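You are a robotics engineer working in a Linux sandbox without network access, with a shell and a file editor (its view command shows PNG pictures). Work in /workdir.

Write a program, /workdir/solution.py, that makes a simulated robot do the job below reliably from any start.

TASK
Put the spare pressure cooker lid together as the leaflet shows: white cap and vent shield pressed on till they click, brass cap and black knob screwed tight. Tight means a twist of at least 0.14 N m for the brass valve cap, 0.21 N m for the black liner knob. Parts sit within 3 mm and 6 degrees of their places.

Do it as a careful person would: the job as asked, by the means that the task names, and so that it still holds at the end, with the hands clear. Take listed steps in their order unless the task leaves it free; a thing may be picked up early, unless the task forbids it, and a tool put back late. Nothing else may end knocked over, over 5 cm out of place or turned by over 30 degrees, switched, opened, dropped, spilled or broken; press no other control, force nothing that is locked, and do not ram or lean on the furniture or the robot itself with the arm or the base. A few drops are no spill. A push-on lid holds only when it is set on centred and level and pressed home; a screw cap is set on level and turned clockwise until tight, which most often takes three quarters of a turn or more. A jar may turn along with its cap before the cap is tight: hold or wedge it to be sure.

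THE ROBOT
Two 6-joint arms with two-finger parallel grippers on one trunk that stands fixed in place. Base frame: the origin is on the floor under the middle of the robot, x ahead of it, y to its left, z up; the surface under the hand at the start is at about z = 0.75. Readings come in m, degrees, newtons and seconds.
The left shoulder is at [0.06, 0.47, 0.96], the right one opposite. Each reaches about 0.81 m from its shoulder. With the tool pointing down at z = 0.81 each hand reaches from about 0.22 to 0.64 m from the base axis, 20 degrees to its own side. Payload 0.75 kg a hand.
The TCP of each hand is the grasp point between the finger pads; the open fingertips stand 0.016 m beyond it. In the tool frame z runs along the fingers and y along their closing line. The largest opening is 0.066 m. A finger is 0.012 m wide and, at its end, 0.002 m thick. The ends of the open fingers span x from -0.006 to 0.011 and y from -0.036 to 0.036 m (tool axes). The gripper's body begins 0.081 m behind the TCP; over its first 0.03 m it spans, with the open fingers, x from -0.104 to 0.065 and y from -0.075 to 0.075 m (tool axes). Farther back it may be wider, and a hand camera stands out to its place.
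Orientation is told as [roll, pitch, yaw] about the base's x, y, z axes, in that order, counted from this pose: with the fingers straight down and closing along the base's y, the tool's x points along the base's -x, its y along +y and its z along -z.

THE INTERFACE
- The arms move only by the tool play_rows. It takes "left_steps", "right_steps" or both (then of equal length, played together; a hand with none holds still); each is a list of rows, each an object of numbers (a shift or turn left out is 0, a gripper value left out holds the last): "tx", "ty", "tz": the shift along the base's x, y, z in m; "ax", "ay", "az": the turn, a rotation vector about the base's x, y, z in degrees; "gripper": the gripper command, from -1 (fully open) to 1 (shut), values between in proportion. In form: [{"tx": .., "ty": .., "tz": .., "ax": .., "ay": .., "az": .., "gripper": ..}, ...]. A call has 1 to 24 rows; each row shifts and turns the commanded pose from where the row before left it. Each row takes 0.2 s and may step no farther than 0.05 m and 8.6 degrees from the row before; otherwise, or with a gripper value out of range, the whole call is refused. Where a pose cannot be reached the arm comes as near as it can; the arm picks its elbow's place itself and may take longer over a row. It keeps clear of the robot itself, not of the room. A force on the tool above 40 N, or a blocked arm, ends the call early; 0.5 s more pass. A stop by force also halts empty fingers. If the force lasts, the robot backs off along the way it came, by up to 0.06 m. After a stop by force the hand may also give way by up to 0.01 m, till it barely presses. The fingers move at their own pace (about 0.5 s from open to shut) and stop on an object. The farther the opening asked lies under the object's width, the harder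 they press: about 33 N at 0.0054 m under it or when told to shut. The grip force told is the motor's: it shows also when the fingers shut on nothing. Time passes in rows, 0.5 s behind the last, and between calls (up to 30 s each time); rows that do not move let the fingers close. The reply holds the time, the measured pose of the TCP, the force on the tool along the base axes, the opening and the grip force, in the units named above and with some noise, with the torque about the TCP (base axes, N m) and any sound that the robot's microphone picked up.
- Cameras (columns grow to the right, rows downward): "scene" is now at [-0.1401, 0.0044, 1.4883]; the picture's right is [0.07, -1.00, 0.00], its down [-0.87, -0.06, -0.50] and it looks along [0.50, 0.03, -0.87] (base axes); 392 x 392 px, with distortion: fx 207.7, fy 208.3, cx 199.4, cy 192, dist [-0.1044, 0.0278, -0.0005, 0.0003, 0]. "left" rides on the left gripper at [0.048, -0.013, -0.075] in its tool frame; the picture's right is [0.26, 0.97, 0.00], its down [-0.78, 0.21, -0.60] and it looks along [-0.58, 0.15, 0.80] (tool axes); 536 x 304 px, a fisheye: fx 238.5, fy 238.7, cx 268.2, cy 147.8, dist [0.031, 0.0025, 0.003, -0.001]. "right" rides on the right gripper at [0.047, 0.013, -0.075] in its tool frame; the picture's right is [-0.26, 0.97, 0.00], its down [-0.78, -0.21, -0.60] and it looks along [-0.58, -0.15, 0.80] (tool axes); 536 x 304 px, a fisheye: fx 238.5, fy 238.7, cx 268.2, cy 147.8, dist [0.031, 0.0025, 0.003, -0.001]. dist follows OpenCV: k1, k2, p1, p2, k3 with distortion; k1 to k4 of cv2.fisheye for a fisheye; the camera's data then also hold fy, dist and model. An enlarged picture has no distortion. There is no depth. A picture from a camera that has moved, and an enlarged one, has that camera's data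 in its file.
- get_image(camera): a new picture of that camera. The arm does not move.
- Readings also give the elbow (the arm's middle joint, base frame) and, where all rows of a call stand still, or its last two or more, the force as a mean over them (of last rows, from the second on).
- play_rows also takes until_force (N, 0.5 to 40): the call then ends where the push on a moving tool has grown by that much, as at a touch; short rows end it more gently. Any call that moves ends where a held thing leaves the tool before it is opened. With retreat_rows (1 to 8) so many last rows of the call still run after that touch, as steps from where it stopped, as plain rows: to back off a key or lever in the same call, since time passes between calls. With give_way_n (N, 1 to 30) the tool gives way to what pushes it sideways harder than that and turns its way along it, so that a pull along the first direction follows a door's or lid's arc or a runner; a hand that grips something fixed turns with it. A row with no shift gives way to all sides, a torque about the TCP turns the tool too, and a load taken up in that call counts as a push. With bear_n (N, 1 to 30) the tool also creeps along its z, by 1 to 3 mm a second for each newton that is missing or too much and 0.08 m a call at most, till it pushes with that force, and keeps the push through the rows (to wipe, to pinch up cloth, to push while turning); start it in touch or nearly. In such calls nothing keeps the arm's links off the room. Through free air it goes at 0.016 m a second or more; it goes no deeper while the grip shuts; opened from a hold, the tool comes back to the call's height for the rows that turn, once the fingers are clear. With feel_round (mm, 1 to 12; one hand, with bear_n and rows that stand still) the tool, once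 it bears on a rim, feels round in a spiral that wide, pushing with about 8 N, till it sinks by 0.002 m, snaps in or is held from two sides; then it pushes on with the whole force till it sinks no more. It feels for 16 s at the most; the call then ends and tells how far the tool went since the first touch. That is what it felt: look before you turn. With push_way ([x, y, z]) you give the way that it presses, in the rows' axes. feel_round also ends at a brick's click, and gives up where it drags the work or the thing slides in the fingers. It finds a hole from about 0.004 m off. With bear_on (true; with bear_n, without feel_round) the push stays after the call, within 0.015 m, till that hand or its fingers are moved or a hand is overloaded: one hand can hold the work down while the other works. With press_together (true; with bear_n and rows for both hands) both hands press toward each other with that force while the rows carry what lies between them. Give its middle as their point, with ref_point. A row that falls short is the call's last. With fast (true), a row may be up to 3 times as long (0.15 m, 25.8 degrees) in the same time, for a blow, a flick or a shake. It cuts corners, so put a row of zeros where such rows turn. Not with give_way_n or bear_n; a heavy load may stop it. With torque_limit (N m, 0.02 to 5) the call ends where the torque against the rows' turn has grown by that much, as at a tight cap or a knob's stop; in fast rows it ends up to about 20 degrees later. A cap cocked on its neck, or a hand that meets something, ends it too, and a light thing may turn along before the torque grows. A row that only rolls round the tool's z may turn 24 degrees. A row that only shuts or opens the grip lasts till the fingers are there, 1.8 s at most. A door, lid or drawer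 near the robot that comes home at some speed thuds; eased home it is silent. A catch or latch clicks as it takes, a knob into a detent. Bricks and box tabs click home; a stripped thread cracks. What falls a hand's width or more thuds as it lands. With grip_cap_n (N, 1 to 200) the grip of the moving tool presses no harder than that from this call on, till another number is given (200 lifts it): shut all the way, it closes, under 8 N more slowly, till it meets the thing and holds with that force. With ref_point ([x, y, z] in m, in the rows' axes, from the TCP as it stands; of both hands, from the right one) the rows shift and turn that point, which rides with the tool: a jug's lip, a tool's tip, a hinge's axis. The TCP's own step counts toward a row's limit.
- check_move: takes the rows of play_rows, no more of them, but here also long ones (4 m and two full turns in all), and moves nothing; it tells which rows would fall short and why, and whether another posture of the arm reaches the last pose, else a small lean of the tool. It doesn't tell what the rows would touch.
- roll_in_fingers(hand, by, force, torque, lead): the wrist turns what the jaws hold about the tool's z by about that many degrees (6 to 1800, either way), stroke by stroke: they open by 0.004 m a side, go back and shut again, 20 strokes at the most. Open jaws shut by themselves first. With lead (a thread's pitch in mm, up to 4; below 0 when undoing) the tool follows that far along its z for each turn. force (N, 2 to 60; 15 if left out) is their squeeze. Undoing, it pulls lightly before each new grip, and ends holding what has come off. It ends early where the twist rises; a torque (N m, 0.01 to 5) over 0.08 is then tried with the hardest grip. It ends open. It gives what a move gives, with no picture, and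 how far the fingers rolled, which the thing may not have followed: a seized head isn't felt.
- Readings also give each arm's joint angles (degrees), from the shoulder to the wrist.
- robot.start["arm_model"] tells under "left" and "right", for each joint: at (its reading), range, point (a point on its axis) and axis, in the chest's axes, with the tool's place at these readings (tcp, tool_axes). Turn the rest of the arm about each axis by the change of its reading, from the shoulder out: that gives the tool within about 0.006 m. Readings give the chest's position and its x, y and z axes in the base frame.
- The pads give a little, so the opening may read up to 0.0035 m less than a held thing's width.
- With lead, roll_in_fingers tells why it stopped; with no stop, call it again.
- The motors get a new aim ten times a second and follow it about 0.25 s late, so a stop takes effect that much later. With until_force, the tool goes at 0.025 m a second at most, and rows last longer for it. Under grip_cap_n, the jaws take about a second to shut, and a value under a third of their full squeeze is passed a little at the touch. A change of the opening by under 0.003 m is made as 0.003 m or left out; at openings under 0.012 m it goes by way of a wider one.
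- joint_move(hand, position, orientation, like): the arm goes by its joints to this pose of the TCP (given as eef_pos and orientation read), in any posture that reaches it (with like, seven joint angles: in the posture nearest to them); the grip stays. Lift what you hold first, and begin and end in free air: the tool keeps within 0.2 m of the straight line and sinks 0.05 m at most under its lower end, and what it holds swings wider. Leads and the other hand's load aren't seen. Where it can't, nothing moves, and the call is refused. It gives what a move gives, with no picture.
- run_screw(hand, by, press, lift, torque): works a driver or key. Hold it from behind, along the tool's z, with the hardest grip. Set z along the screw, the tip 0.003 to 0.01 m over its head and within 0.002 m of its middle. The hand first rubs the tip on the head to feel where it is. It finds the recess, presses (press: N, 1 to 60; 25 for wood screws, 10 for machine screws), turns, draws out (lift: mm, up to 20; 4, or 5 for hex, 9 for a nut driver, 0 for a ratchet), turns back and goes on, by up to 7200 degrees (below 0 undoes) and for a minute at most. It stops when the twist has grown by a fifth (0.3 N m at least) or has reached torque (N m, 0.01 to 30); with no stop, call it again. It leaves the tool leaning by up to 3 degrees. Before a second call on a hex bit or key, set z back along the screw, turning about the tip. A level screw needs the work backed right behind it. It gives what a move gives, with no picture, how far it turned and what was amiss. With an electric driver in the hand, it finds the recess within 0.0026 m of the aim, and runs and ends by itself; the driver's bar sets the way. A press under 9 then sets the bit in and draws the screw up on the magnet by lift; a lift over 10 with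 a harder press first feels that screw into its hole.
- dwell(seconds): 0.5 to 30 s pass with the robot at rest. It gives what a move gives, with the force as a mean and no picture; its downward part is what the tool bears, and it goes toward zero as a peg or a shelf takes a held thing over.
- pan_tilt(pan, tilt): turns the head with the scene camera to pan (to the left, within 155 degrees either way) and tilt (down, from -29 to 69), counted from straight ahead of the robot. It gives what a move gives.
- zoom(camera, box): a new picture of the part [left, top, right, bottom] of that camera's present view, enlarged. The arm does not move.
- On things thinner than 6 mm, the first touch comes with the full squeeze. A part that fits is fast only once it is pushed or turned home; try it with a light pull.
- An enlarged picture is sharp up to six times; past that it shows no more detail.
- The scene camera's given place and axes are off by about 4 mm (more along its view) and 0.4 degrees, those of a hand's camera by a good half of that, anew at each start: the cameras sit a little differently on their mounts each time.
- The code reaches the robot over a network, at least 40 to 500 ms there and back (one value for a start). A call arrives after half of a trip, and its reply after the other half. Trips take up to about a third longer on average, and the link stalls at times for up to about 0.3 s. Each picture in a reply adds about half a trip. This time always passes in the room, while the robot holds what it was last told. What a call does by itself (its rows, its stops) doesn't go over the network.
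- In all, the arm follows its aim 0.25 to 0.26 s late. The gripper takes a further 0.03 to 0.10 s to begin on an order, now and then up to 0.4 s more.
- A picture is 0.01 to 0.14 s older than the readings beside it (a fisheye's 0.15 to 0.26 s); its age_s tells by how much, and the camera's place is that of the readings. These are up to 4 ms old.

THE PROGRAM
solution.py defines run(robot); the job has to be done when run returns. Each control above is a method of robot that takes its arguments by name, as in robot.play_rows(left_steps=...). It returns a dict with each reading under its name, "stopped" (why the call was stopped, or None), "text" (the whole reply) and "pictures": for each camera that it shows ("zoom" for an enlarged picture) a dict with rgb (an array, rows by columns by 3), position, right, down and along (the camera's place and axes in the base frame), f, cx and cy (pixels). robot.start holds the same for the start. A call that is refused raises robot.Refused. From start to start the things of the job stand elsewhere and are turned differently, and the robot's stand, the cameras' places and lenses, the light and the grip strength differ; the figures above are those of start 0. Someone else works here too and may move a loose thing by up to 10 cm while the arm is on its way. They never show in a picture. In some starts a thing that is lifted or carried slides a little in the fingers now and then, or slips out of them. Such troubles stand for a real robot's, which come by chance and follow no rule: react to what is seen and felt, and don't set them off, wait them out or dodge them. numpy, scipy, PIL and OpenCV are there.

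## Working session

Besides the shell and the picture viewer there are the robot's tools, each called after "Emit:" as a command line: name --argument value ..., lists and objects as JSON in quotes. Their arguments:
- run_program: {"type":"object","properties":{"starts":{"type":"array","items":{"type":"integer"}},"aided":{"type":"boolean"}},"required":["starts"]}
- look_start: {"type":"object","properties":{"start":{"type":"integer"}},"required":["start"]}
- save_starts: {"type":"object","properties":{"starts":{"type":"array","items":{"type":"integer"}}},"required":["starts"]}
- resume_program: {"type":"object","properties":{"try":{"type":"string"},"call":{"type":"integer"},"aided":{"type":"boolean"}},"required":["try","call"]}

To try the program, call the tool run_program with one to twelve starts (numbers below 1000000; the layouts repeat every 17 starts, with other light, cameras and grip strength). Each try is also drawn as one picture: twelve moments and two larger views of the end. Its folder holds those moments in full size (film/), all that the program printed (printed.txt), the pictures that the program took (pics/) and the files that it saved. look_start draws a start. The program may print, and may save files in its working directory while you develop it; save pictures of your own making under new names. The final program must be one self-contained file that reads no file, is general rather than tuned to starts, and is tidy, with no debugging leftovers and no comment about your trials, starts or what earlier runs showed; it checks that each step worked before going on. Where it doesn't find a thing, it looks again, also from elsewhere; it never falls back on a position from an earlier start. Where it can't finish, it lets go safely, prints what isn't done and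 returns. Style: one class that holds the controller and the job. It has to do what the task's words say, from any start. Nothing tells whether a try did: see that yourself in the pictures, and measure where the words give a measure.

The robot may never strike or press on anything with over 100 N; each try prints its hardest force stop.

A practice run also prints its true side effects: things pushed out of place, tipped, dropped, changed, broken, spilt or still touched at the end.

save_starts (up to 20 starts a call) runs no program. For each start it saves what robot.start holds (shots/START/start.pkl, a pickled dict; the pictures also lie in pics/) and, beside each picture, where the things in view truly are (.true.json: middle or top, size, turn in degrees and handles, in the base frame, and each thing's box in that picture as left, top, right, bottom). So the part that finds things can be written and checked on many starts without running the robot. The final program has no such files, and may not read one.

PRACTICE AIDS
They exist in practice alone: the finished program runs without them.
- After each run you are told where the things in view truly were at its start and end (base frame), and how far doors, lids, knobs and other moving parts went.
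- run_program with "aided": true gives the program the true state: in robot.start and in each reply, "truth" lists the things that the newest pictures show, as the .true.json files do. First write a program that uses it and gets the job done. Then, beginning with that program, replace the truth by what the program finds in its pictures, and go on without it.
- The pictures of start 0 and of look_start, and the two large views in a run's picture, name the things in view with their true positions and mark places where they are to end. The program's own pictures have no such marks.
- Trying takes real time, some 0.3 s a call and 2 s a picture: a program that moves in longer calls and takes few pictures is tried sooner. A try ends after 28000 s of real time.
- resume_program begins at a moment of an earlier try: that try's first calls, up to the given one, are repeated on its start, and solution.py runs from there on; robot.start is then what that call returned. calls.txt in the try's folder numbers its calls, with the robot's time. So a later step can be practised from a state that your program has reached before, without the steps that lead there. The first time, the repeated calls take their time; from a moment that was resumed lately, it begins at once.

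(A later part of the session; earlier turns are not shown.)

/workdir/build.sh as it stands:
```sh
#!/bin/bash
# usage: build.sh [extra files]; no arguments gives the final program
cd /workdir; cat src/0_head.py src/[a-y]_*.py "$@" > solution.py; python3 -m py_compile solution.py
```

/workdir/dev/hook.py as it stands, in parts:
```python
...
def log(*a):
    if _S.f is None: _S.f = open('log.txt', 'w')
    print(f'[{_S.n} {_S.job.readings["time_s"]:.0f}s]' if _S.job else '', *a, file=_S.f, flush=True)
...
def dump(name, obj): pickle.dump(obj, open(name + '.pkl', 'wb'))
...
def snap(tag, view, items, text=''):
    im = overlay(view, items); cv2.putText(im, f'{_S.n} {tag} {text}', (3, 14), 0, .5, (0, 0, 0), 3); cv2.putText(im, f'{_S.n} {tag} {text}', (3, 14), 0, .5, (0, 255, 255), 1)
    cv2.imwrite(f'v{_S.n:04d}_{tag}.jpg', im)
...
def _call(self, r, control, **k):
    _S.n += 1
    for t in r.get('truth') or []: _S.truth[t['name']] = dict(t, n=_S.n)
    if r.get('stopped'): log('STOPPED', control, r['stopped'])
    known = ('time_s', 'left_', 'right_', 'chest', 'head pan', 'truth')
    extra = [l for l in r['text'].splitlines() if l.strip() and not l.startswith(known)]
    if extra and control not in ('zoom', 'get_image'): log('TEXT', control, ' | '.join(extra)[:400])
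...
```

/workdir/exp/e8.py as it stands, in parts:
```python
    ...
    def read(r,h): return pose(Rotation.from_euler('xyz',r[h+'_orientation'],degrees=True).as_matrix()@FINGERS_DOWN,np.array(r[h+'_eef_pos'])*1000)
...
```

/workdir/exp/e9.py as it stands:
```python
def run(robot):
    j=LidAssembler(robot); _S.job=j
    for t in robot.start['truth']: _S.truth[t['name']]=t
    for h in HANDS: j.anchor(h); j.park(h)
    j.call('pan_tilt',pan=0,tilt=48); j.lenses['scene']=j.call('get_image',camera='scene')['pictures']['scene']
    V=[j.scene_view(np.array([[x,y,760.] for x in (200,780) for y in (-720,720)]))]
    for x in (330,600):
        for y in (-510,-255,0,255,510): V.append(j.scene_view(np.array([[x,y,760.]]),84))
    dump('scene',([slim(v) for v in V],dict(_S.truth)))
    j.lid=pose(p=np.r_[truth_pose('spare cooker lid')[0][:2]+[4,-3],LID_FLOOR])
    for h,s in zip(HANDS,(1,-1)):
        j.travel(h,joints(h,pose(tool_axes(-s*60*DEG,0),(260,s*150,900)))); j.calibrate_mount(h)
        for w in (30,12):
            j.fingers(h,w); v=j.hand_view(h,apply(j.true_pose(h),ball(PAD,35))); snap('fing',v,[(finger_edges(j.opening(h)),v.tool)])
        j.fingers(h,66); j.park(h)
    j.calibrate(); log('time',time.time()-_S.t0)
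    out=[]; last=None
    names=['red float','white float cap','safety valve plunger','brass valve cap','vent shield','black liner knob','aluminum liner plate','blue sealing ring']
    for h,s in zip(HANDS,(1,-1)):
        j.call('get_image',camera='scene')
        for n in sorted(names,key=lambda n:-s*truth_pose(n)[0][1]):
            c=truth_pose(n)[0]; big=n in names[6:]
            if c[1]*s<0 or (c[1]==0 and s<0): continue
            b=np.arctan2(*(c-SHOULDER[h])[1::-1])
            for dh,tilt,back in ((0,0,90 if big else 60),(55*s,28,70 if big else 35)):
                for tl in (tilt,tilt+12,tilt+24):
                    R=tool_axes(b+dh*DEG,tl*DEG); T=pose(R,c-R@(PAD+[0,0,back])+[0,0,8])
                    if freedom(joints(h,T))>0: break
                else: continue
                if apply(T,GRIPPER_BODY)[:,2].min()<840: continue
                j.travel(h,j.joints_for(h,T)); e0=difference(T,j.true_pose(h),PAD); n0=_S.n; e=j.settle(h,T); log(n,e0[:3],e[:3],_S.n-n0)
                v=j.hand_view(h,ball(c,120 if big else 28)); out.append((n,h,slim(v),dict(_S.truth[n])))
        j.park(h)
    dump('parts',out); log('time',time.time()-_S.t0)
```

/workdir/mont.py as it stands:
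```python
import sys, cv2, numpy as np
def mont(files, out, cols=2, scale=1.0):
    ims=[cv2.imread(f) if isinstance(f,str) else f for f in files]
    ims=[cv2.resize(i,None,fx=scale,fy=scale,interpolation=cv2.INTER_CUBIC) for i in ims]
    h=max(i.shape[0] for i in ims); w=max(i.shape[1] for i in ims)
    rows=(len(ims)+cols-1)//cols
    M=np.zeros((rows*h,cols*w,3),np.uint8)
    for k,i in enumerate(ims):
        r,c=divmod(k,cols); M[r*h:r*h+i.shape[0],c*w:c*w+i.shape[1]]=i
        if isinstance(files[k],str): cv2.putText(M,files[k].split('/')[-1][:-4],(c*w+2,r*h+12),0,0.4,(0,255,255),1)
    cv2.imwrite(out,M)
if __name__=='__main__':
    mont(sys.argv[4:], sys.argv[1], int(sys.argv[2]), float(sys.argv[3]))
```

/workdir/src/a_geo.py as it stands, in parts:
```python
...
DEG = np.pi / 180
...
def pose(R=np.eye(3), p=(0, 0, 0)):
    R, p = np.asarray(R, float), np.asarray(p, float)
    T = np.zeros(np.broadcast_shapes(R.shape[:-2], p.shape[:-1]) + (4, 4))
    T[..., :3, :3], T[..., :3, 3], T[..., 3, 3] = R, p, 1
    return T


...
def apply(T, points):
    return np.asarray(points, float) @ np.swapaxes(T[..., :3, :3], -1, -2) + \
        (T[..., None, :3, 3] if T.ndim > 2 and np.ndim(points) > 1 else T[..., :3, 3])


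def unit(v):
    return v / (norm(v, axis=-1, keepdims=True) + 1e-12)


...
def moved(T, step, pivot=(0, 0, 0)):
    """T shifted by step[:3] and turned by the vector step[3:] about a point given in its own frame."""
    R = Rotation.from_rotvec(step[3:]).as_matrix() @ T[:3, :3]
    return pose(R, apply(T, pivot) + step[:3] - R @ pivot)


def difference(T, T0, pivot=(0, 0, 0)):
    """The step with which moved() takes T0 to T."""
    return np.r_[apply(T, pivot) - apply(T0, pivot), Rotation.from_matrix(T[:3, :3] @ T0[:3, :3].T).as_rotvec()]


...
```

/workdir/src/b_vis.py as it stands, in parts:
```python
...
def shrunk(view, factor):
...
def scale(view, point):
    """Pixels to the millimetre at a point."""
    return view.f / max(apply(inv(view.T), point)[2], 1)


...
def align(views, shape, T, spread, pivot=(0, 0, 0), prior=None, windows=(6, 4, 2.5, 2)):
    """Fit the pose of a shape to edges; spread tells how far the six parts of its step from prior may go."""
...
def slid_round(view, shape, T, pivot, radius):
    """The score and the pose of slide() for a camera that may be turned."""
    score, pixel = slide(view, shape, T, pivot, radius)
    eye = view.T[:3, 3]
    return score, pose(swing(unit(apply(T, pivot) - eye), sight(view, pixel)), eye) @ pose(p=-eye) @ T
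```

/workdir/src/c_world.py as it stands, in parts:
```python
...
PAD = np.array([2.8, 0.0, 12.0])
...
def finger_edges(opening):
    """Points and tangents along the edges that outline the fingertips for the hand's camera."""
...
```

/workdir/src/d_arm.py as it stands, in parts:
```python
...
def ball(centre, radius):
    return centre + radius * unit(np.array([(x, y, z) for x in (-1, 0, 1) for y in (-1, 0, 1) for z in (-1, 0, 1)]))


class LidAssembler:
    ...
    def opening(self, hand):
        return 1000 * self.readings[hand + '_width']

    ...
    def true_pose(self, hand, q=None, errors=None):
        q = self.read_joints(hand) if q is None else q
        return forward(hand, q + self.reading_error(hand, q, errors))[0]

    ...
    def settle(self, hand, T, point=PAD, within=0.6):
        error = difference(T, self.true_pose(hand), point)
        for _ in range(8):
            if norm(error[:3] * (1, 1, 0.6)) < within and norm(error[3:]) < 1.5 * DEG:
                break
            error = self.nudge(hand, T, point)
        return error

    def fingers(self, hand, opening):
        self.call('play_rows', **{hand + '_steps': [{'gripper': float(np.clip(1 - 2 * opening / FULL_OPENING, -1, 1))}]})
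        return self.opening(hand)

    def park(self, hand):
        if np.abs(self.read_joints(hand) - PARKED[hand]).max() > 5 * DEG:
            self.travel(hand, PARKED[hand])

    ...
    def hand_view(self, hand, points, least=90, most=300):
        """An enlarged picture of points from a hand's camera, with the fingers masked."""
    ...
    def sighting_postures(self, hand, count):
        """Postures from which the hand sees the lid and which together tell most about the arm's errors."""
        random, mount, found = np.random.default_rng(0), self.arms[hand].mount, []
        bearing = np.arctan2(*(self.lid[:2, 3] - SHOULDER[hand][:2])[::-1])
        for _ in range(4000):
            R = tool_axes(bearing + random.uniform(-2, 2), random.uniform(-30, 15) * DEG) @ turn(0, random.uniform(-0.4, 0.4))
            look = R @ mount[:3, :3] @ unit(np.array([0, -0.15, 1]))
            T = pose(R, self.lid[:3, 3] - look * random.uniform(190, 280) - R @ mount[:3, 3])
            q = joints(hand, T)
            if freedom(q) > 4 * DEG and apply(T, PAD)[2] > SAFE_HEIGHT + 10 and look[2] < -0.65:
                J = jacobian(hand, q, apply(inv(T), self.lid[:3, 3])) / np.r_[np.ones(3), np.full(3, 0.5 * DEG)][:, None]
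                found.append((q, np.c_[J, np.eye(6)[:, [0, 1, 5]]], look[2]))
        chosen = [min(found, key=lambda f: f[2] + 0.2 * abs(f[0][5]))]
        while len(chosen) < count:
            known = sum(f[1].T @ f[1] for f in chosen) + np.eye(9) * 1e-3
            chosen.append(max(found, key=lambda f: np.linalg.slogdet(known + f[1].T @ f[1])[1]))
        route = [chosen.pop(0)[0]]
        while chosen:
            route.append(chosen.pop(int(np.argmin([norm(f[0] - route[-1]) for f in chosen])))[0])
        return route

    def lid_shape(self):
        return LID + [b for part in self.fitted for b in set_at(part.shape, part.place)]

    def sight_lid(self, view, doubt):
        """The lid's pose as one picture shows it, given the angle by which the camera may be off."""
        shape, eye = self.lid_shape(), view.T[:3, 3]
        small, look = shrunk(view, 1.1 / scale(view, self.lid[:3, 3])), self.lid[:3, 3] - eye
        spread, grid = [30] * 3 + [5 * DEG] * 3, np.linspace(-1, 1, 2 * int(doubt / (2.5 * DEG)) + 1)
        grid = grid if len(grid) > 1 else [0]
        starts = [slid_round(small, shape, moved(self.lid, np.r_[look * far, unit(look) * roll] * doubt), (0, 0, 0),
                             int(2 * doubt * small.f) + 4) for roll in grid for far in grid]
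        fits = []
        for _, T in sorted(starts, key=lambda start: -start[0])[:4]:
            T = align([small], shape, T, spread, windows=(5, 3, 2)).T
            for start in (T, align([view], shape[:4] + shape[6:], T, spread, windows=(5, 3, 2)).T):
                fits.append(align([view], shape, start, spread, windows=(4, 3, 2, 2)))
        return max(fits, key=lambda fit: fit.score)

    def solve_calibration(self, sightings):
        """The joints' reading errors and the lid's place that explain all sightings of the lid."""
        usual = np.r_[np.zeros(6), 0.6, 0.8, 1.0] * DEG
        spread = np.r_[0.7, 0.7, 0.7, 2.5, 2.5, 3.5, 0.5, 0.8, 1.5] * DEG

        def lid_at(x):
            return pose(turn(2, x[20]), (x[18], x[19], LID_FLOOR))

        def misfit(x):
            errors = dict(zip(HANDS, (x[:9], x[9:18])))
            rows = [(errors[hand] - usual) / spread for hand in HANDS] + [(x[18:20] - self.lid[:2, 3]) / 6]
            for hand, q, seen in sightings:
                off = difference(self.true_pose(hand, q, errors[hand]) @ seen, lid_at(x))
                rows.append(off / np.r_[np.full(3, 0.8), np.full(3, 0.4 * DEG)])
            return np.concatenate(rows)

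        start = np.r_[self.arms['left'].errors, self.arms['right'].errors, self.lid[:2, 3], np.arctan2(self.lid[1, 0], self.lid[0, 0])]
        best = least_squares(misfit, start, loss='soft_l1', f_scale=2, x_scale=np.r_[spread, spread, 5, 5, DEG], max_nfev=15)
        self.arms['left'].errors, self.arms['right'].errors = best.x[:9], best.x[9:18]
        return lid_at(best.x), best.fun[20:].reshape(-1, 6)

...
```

```bash
cd /workdir; d=$(ls -d runs/* | tail -1); cut -c1-260 $d/log.txt; python3 mont.py tmp/a.png 6 0.5 $d/v*.jpg
```

```text
[2 5s] TEXT play_rows left joints allow a turn about the tool's z of: [170.0, -170.0]
[4 11s] TEXT play_rows right joints allow a turn about the tool's z of: [170.0, -170.0]
[5 12s] TEXT play_rows right joints allow a turn about the tool's z of: [170.0, -170.0]
[19 20s] TEXT play_rows left joints allow a turn about the tool's z of: [170.0, -170.0]
[20 22s] TEXT play_rows left joints allow a turn about the tool's z of: [170.0, -170.0]
[21 22s] mount left True [ 2.43 -0.55 -1.53  0.02 -0.   -0.03]
[22 23s] TEXT play_rows left joints allow a turn about the tool's z of: [170.0, -170.0]
[24 24s] TEXT play_rows left joints allow a turn about the tool's z of: [170.0, -170.0]
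[26 26s] TEXT play_rows left joints allow a turn about the tool's z of: [170.0, -170.0]
[27 31s] TEXT play_rows left joints allow a turn about the tool's z of: [170.0, -170.0]
[28 32s] TEXT play_rows left joints allow a turn about the tool's z of: [170.0, -170.0]
[29 38s] TEXT play_rows right joints allow a turn about the tool's z of: [170.0, -170.0]
[30 39s] TEXT play_rows right joints allow a turn about the tool's z of: [170.0, -170.0]
[31 39s] mount right True [ 2.67  4.1  -3.59 -0.03  0.    0.05]
[32 40s] TEXT play_rows right joints allow a turn about the tool's z of: [170.0, -170.0]
[34 42s] TEXT play_rows right joints allow a turn about the tool's z of: [170.0, -170.0]
[36 43s] TEXT play_rows right joints allow a turn about the tool's z of: [170.0, -170.0]
[37 48s] TEXT play_rows right joints allow a turn about the tool's z of: [170.0, -170.0]
[38 50s] TEXT play_rows right joints allow a turn about the tool's z of: [170.0, -170.0]
[39 55s] TEXT play_rows left joints allow a turn about the tool's z of: [170.0, -170.0]
[40 55s] lid 0.38 [536.4  33.6 786.2] lean 3.3 az -54 yaw -1.2
[41 59s] TEXT play_rows left joints allow a turn about the tool's z of: [190.0, -150.0]
[42 59s] lid 0.57 [542.4  19.5 798.8] lean 1.0 az 77 yaw -2.3
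[43 62s] TEXT play_rows left joints allow a turn about the tool's z of: [180.0, -170.0]
[44 62s] lid 0.57 [545.5  22.2 805.4] lean 2.4 az 144 yaw -3.0
[45 67s] TEXT play_rows left joints allow a turn about the tool's z of: [250.0, -90.0]
[46 67s] lid 0.58 [542.4  28.1 797.9] lean 0.7 az 155 yaw -0.9
[47 73s] TEXT play_rows left joints allow a turn about the tool's z of: [160.0, -190.0]
[48 78s] TEXT play_rows left joints allow a turn about the tool's z of: [80.0, -270.0]
[49 79s] TEXT play_rows left joints allow a turn about the tool's z of: [80.0, -270.0]
[50 79s] lid 0.58 [539.9  29.  795.9] lean 0.2 az 45 yaw -0.4
[51 81s] TEXT play_rows left joints allow a turn about the tool's z of: [80.0, -270.0]
[52 81s] lid 0.58 [540.6  28.1 796.2] lean 0.3 az 66 yaw -0.3
[53 85s] TEXT play_rows left joints allow a turn about the tool's z of: [50.0, -290.0]
[54 85s] lid 0.59 [540.1  28.2 795.8] lean 0.3 az 47 yaw -0.4
[55 90s] TEXT play_rows left joints allow a turn about the tool's z of: [140.0, -200.0]
[56 94s] TEXT play_rows left joints allow a turn about the tool's z of: [170.0, -170.0]
[57 99s] TEXT play_rows right joints allow a turn about the tool's z of: [170.0, -170.0]
[58 99s] lid 0.69 [533.8  19.  787.1] lean 3.9 az 18 yaw -2.4
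[59 103s] TEXT play_rows right joints allow a turn about the tool's z of: [170.0, -170.0]
[60 103s] lid 0.69 [542.7  29.8 795.9] lean 0.2 az -5 yaw 0.1
[61 108s] TEXT play_rows right joints allow a turn about the tool's z of: [210.0, -130.0]
[62 108s] lid 0.69 [543.4  31.1 796.2] lean 0.2 az -83 yaw 0.1
[63 112s] TEXT play_rows right joints allow a turn about the tool's z of: [260.0, -90.0]
[64 112s] lid 0.65 [542.7  30.6 795.4] lean 0.3 az -25 yaw 0.1
[65 115s] TEXT play_rows right joints allow a turn about the tool's z of: [250.0, -90.0]
[66 115s] lid 0.65 [543.   30.1 795.8] lean 0.2 az -20 yaw 0.1
[67 118s] TEXT play_rows right joints allow a turn about the tool's z of: [250.0, -90.0]
[68 118s] lid 0.65 [543.1  30.3 796.1] lean 0.1 az -29 yaw 0.1
[69 124s] TEXT play_rows right joints allow a turn about the tool's z of: [160.0, -180.0]
[70 130s] TEXT play_rows right joints allow a turn about the tool's z of: [70.0, -270.0]
[71 131s] TEXT play_rows right joints allow a turn about the tool's z of: [70.0, -270.0]
[72 131s] lid 0.64 [542.4  29.9 795.5] lean 0.4 az 37 yaw 0.3
[73 137s] TEXT play_rows right joints allow a turn about the tool's z of: [170.0, -170.0]
[74 138s] TEXT play_rows right joints allow a turn about the tool's z of: [170.0, -170.0]
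[74 138s] calib [543.2  30.2 796. ] lean 0.0 az 0 yaw 0.2 [ 0.27 -0.26 -0.07 -0.4  -1.3  -0.68  0.29  0.79  0.79] [ 0.48 -0.13 -0.29 -0.81 -1.92 -3.11  0.38  0.55  0.26] rms [0.37 0.24 2.6  1.24 1.02 0.24] max 9.64118380184999
[74 138s] time 94.007896900177
[76 143s] TEXT play_rows left joints allow a turn about the tool's z of: [170.0, -170.0]
[77 144s] TEXT play_rows left joints allow a turn about the tool's z of: [170.0, -170.0]
[77 144s] blue sealing ring [1.6  1.33 3.13] [-0.52  0.13 -0.07] 1
[79 149s] TEXT play_rows left joints allow a turn about the tool's z of: [250.0, -90.0]
[80 150s] TEXT play_rows left joints allow a turn about the tool's z of: [250.0, -90.0]
[81 152s] TEXT play_rows left joints allow a turn about the tool's z of: [250.0, -90.0]
[82 153s] TEXT play_rows left joints allow a turn about the tool's z of: [250.0, -90.0]
[83 154s] TEXT play_rows left joints allow a turn about the tool's z of: [250.0, -90.0]
[84 156s] TEXT play_rows left joints allow a turn about the tool's z of: [250.0, -90.0]
[85 157s] TEXT play_rows left joints allow a turn about the tool's z of: [250.0, -90.0]
[86 158s] TEXT play_rows left joints allow a turn about the tool's z of: [250.0, -90.0]
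[86 158s] blue sealing ring [-0.48  1.85 -1.35] [-0.26  0.26 -0.35] 7
[88 164s] TEXT play_rows left joints allow a turn about the tool's z of: [170.0, -170.0]
[89 165s] TEXT play_rows left joints allow a turn about the tool's z of: [170.0, -170.0]
[90 166s] TEXT play_rows left joints allow a turn about the tool's z of: [170.0, -170.0]
[91 168s] TEXT play_rows left joints allow a turn about the tool's z of: [170.0, -170.0]
[92 169s] TEXT play_rows left joints allow a turn about the tool's z of: [170.0, -170.0]
[92 169s] white float cap [-1.08  0.4  -0.3 ] [-0.35 -0.33 -0.09] 3
[94 175s] TEXT play_rows left joints allow a turn about the tool's z of: [280.0, -60.0]
[95 176s] TEXT play_rows left joints allow a turn about the tool's z of: [280.0, -60.0]
[96 177s] TEXT play_rows left joints allow a turn about the tool's z of: [280.0, -60.0]
[97 178s] TEXT play_rows left joints allow a turn about the tool's z of: [280.0, -60.0]
[98 180s] TEXT play_rows left joints allow a turn about the tool's z of: [280.0, -60.0]
[98 180s] white float cap [-0.8   2.1  -1.03] [-0.36 -0.25  0.18] 3
[100 185s] TEXT play_rows left joints allow a turn about the tool's z of: [170.0, -170.0]
[101 186s] TEXT play_rows left joints allow a turn about the tool's z of: [170.0, -170.0]
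[102 188s] TEXT play_rows left joints allow a turn about the tool's z of: [170.0, -170.0]
[103 189s] TEXT play_rows left joints allow a turn about the tool's z of: [170.0, -170.0]
[104 191s] TEXT play_rows left joints allow a turn about the tool's z of: [170.0, -170.0]
[105 192s] TEXT play_rows left joints allow a turn about the tool's z of: [170.0, -170.0]
[105 192s] red float [ 0.59 -2.24  0.48] [ 0.49 -0.25  0.27] 4
[107 198s] TEXT play_rows left joints allow a turn about the tool's z of: [280.0, -70.0]
[108 199s] TEXT play_rows left joints allow a turn about the tool's z of: [280.0, -70.0]
[109 200s] TEXT play_rows left joints allow a turn about the tool's z of: [280.0, -70.0]
[109 200s] red float [ 1.13  1.64 -1.35] [ 0.44 -0.22 -0.04] 2
[111 206s] TEXT play_rows left joints allow a turn about the tool's z of: [190.0, -160.0]
[112 208s] TEXT play_rows left joints allow a turn about the tool's z of: [170.0, -170.0]
[114 212s] TEXT play_rows right joints allow a turn about the tool's z of: [170.0, -170.0]
[115 214s] TEXT play_rows right joints allow a turn about the tool's z of: [170.0, -170.0]
[116 215s] TEXT play_rows right joints allow a turn about the tool's z of: [170.0, -170.0]
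[116 215s] black liner knob [ 1.5  -0.   -1.88] [ 0.29  0.08 -0.72] 2
[118 220s] TEXT play_rows right joints allow a turn about the tool's z of: [60.0, -280.0]
[118 220s] black liner knob [-0.05 -0.19 -0.48] [-0.05 -0.19 -0.48] 0
[120 226s] TEXT play_rows right joints allow a turn about the tool's z of: [170.0, -170.0]
[121 228s] TEXT play_rows right joints allow a turn about the tool's z of: [170.0, -170.0]
[122 229s] TEXT play_rows right joints allow a turn about the tool's z of: [170.0, -170.0]
[123 230s] TEXT play_rows right joints allow a turn about the tool's z of: [170.0, -170.0]
[124 232s] TEXT play_rows right joints allow a turn about the tool's z of: [170.0, -170.0]
[124 232s] vent shield [ 0.87  1.14 -0.11] [-0.2   0.52  0.  ] 4
[126 237s] TEXT play_rows right joints allow a turn about the tool's z of: [50.0, -290.0]
[127 238s] TEXT play_rows right joints allow a turn about the tool's z of: [50.0, -290.0]
[128 240s] TEXT play_rows right joints allow a turn about the tool's z of: [50.0, -290.0]
[129 241s] TEXT play_rows right joints allow a turn about the tool's z of: [50.0, -290.0]
[130 242s] TEXT play_rows right joints allow a turn about the tool's z of: [50.0, -290.0]
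[131 244s] TEXT play_rows right joints allow a turn about the tool's z of: [50.0, -290.0]
[132 245s] TEXT play_rows right joints allow a turn about the tool's z of: [50.0, -290.0]
[132 245s] vent shield [-0.68 -0.22  0.38] [0.24 0.44 0.49] 5
[134 251s] TEXT play_rows right joints allow a turn about the tool's z of: [170.0, -170.0]
[135 252s] TEXT play_rows right joints allow a turn about the tool's z of: [170.0, -170.0]
[136 254s] TEXT play_rows right joints allow a turn about the tool's z of: [170.0, -170.0]
[137 255s] TEXT play_rows right joints allow a turn about the tool's z of: [170.0, -170.0]
[138 256s] TEXT play_rows right joints allow a turn about the tool's z of: [170.0, -170.0]
[139 258s] TEXT play_rows right joints allow a turn about the tool's z of: [170.0, -170.0]
[140 259s] TEXT play_rows right joints allow a turn about the tool's z of: [170.0, -170.0]
[140 259s] safety valve plunger [0.52 0.69 0.13] [-0.24 -0.3  -0.76] 6
[142 265s] TEXT play_rows right joints allow a turn about the tool's z of: [60.0, -280.0]
[143 266s] TEXT play_rows right joints allow a turn about the tool's z of: [60.0, -280.0]
[144 268s] TEXT play_rows right joints allow a turn about the tool's z of: [60.0, -280.0]
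[144 268s] safety valve plunger [-0.43  0.52 -1.32] [0.31 0.39 0.41] 2
[146 273s] TEXT play_rows right joints allow a turn about the tool's z of: [170.0, -170.0]
[147 274s] TEXT play_rows right joints allow a turn about the tool's z of: [170.0, -170.0]
[148 276s] TEXT play_rows right joints allow a turn about the tool's z of: [170.0, -170.0]
[148 276s] aluminum liner plate [ 1.25  0.05 -0.66] [0.34 0.26 0.24] 2
[150 280s] TEXT play_rows right joints allow a turn about the tool's z of: [90.0, -250.0]
[151 281s] TEXT play_rows right joints allow a turn about the tool's z of: [90.0, -260.0]
[152 283s] TEXT play_rows right joints allow a turn about the tool's z of: [90.0, -250.0]
[153 284s] TEXT play_rows right joints allow a turn about the tool's z of: [90.0, -260.0]
[154 286s] TEXT play_rows right joints allow a turn about the tool's z of: [90.0, -260.0]
[155 287s] TEXT play_rows right joints allow a turn about the tool's z of: [90.0, -260.0]
[156 288s] TEXT play_rows right joints allow a turn about the tool's z of: [90.0, -260.0]
[157 290s] TEXT play_rows right joints allow a turn about the tool's z of: [90.0, -250.0]
[157 290s] aluminum liner plate [1.66 0.92 1.29] [-0.19 -0.47  0.05] 7
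[159 295s] TEXT play_rows right joints allow a turn about the tool's z of: [170.0, -170.0]
[160 297s] TEXT play_rows right joints allow a turn about the tool's z of: [170.0, -170.0]
[161 299s] TEXT play_rows right joints allow a turn about the tool's z of: [170.0, -170.0]
[162 300s] TEXT play_rows right joints allow a turn about the tool's z of: [170.0, -170.0]
[163 301s] TEXT play_rows right joints allow a turn about the tool's z of: [170.0, -170.0]
[164 303s] TEXT play_rows right joints allow a turn about the tool's z of: [170.0, -170.0]
[165 304s] TEXT play_rows right joints allow a turn about the tool's z of: [170.0, -170.0]
[166 306s] TEXT play_rows right joints allow a turn about the tool's z of: [170.0, -170.0]
[167 307s] TEXT play_rows right joints allow a turn about the tool's z of: [170.0, -170.0]
[167 307s] brass valve cap [-1.21 -0.26 -0.95] [ 0.1  -0.01 -0.85] 7
[169 313s] TEXT play_rows right joints allow a turn about the tool's z of: [70.0, -270.0]
[170 314s] TEXT play_rows right joints allow a turn about the tool's z of: [70.0, -270.0]
[171 316s] TEXT play_rows right joints allow a turn about the tool's z of: [70.0, -270.0]
[172 317s] TEXT play_rows right joints allow a turn about the tool's z of: [70.0, -270.0]
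[173 318s] TEXT play_rows right joints allow a turn about the tool's z of: [70.0, -270.0]
[174 320s] TEXT play_rows right joints allow a turn about the tool's z of: [70.0, -270.0]
[175 321s] TEXT play_rows right joints allow a turn about the tool's z of: [70.0, -270.0]
[176 323s] TEXT play_rows right joints allow a turn about the tool's z of: [70.0, -270.0]
[176 323s] brass valve cap [ 1.29 -1.58 -0.9 ] [0.13 0.19 0.27] 7
[178 328s] TEXT play_rows right joints allow a turn about the tool's z of: [160.0, -190.0]
[179 330s] TEXT play_rows right joints allow a turn about the tool's z of: [170.0, -170.0]
[179 330s] time 206.7741343975067
```

View /workdir/tmp/a.png

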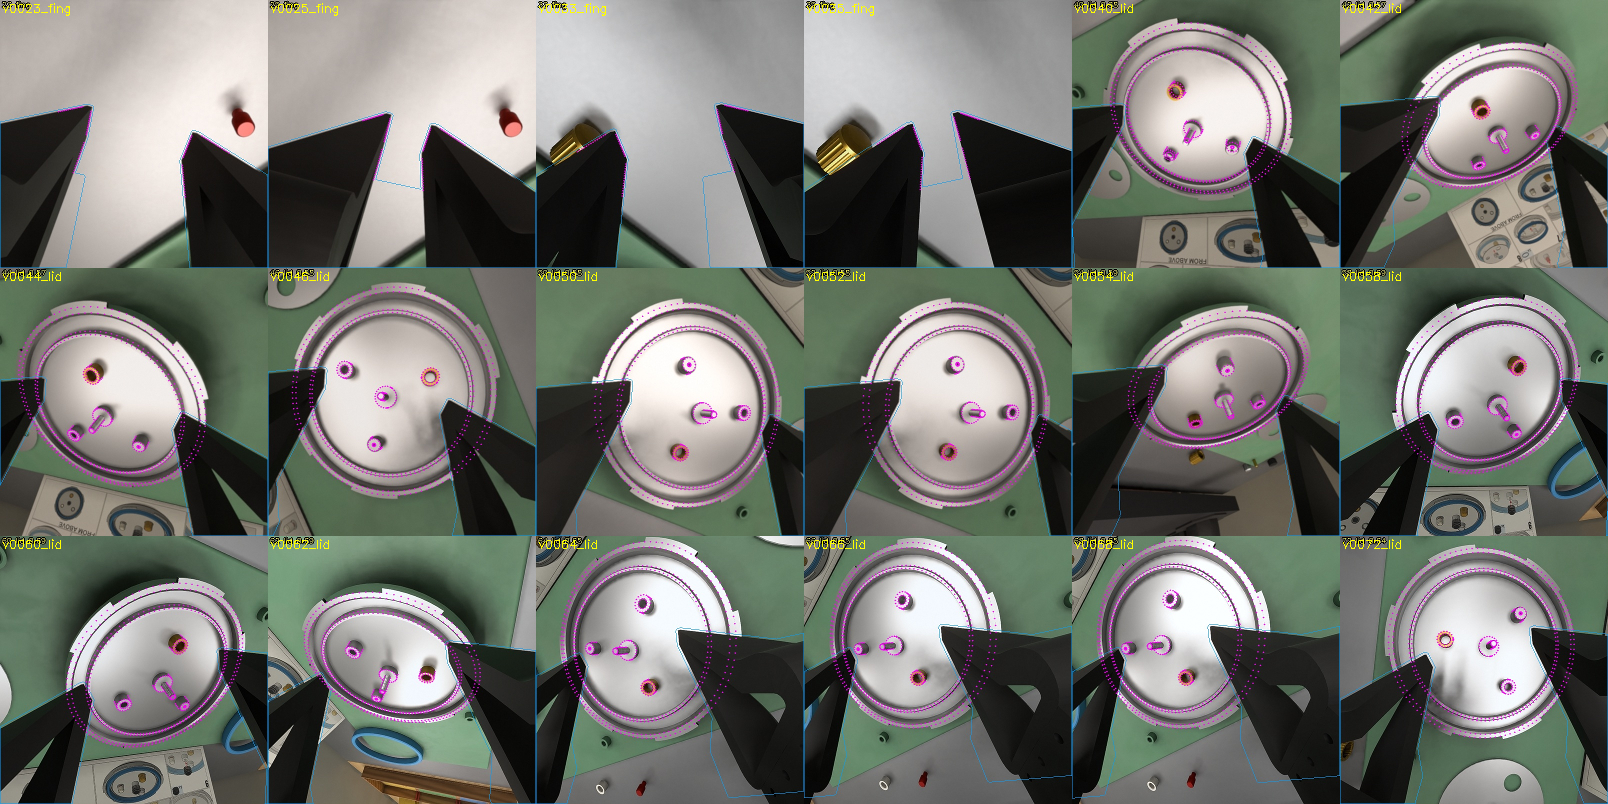

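```bash
cd /workdir; python3 - <<'E'
s=open('src/d_arm.py').read()
a=s.index("    def sight_lid"); b=s.index("    def solve_calibration")
s=s[:a]+'''    def sight_lid(self, view, doubt):
        """The lid's pose as one picture shows it, given the angle by which the camera may be off."""
        shape, look = self.lid_shape(), self.lid[:3, 3] - view.T[:3, 3]
        small, spread = shrunk(view, 1.1 / scale(view, self.lid[:3, 3])), [30] * 3 + [5 * DEG] * 3
        grid = 2.5 * DEG * np.arange(-int(doubt / (2.5 * DEG)), int(doubt / (2.5 * DEG)) + 1)
        starts = [slid_round(small, shape, moved(self.lid, np.r_[look * far, unit(look) * roll]), (0, 0, 0),
                             int(2 * doubt * small.f) + 4) for roll in grid for far in grid]
        fits = [align([small], shape, T, spread, windows=(5, 3, 2)) for _, T in sorted(starts, key=lambda s: -s[0])[:3]]
        rough, fits = max(fits, key=lambda fit: fit.score).T, []
        for far in (0, -0.03, 0.03):   # the walls lie so close that one is easily taken for the next
            T = align([view], shape[:4] + shape[6:], pose(p=look * far) @ rough, spread, windows=(5, 3, 2)).T
            for start in (T, pose(p=look * far) @ rough):
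                fits.append(align([view], shape, start, spread, windows=(4, 3, 2, 2)))
        return max(fits, key=lambda fit: fit.score)

'''+s[b:]
s=s.replace("""            chosen.append(max(found, key=lambda f: np.linalg.slogdet""","""            found = [f for f in found if norm(f[0] - chosen[-1][0]) > 30 * DEG] or found
            chosen.append(max(found, key=lambda f: np.linalg.slogdet""")
open('src/d_arm.py','w').write(s)
s=open('dev/hook.py').read()
s=s.replace("if l.strip() and not l.startswith(known)]","if l.strip() and not l.startswith(known) and 'joints allow' not in l]")
open('dev/hook.py','w').write(s)
s=open('exp/e9.py').read()
s=s.replace("e0=difference(T,j.true_pose(h),PAD); n0=_S.n; e=j.settle(h,T); log(n,e0[:3],e[:3],_S.n-n0)","")
s=s.replace("""        for w in (30,12):
            j.fingers(h,w); v=j.hand_view(h,apply(j.true_pose(h),ball(PAD,35))); snap('fing',v,[(finger_edges(j.opening(h)),v.tool)])
        j.fingers(h,66); j.park(h)""","        j.park(h)")
s=s.replace("    dump('parts',out)","    dump('arms',j.arms); dump('parts',out)")
open('exp/e9.py','w').write(s)
E
./build.sh dev/hook.py exp/e9.py; python3 mont.py tmp/a.png 5 0.7 $(ls runs/013_start2/pics/*zoom.png | head -11 | tail -10 | tac) $(ls runs/013_start2/pics/*zoom.png | head -1) runs/013_start2/pics/007_scene.png
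```

```text
[ WARN:0@0.063] global loadsave.cpp:275 findDecoder imread_('runs/013_start2/pics/007_scene.png'): can't open/read file: check file path/integrity
Traceback (most recent call last):
  File "/workdir/mont.py", line 13, in <module>
    mont(sys.argv[4:], sys.argv[1], int(sys.argv[2]), float(sys.argv[3]))
    ~~~~^^^^^^^^^^^^^^^^^^^^^^^^^^^^^^^^^^^^^^^^^^^^^^^^^^^^^^^^^^^^^^^^^
  File "/workdir/mont.py", line 4, in mont
    ims=[cv2.resize(i,None,fx=scale,fy=scale,interpolation=cv2.INTER_CUBIC) for i in ims]
         ~~~~~~~~~~^^^^^^^^^^^^^^^^^^^^^^^^^^^^^^^^^^^^^^^^^^^^^^^^^^^^^^^^
cv2.error: OpenCV(4.12.0) /io/opencv/modules/imgproc/src/resize.cpp:4208: error: (-215:Assertion failed) !ssize.empty() in function 'resize'
```

View /workdir/tmp/a.png

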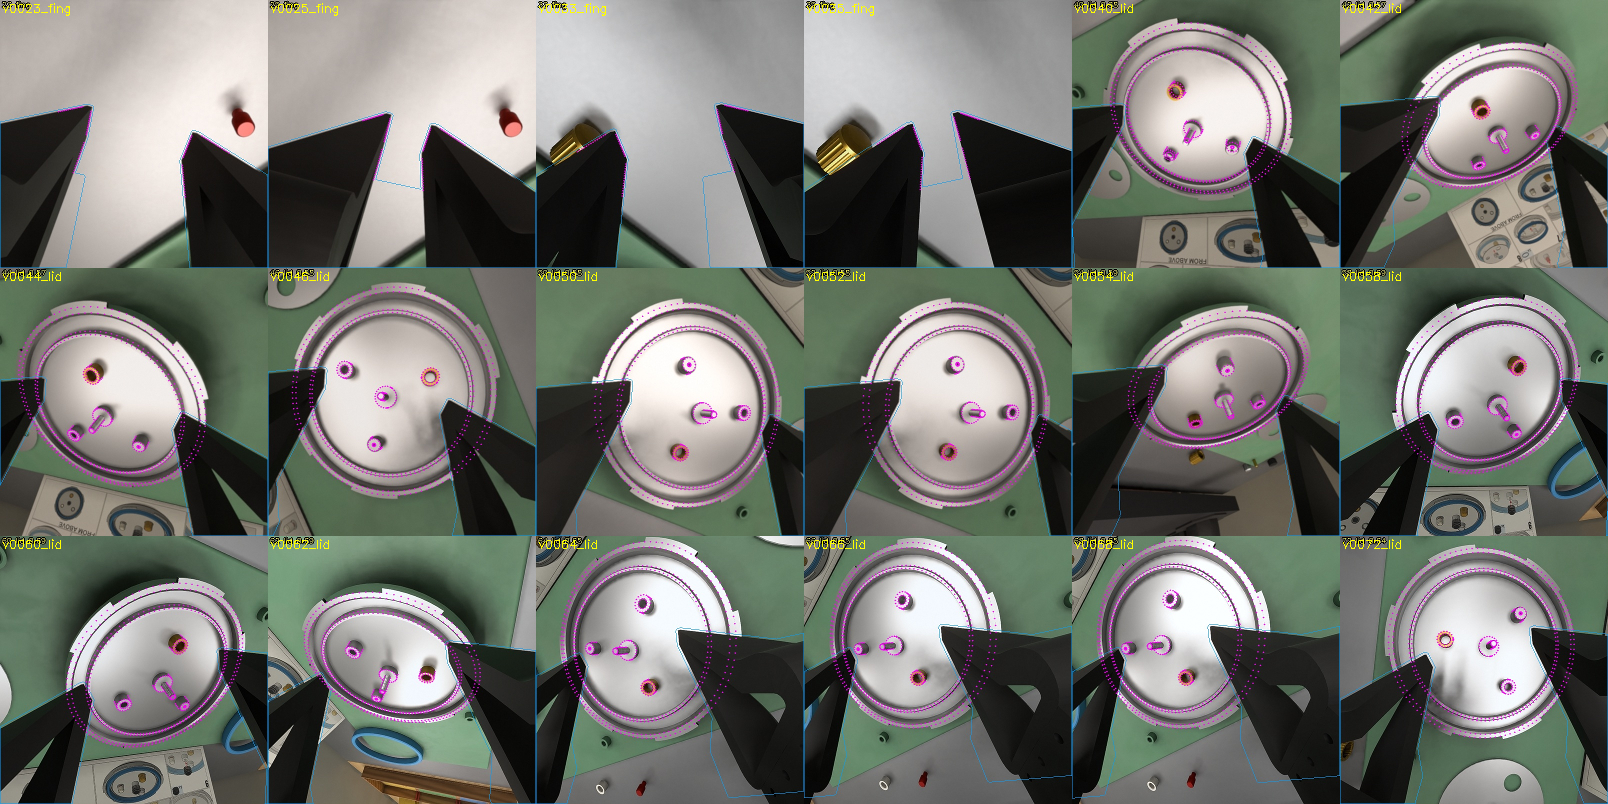

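```bash
cd /workdir; python3 mont.py tmp/a.png 5 0.6 $(ls runs/013_start2/pics/*zoom.png | head -11 | tail -10 | tac) $(ls runs/013_start2/pics/*zoom.png | head -1) $(ls runs/013_start2/pics/*scene.png | sed -n 2p)
```

```text
(no output)
```

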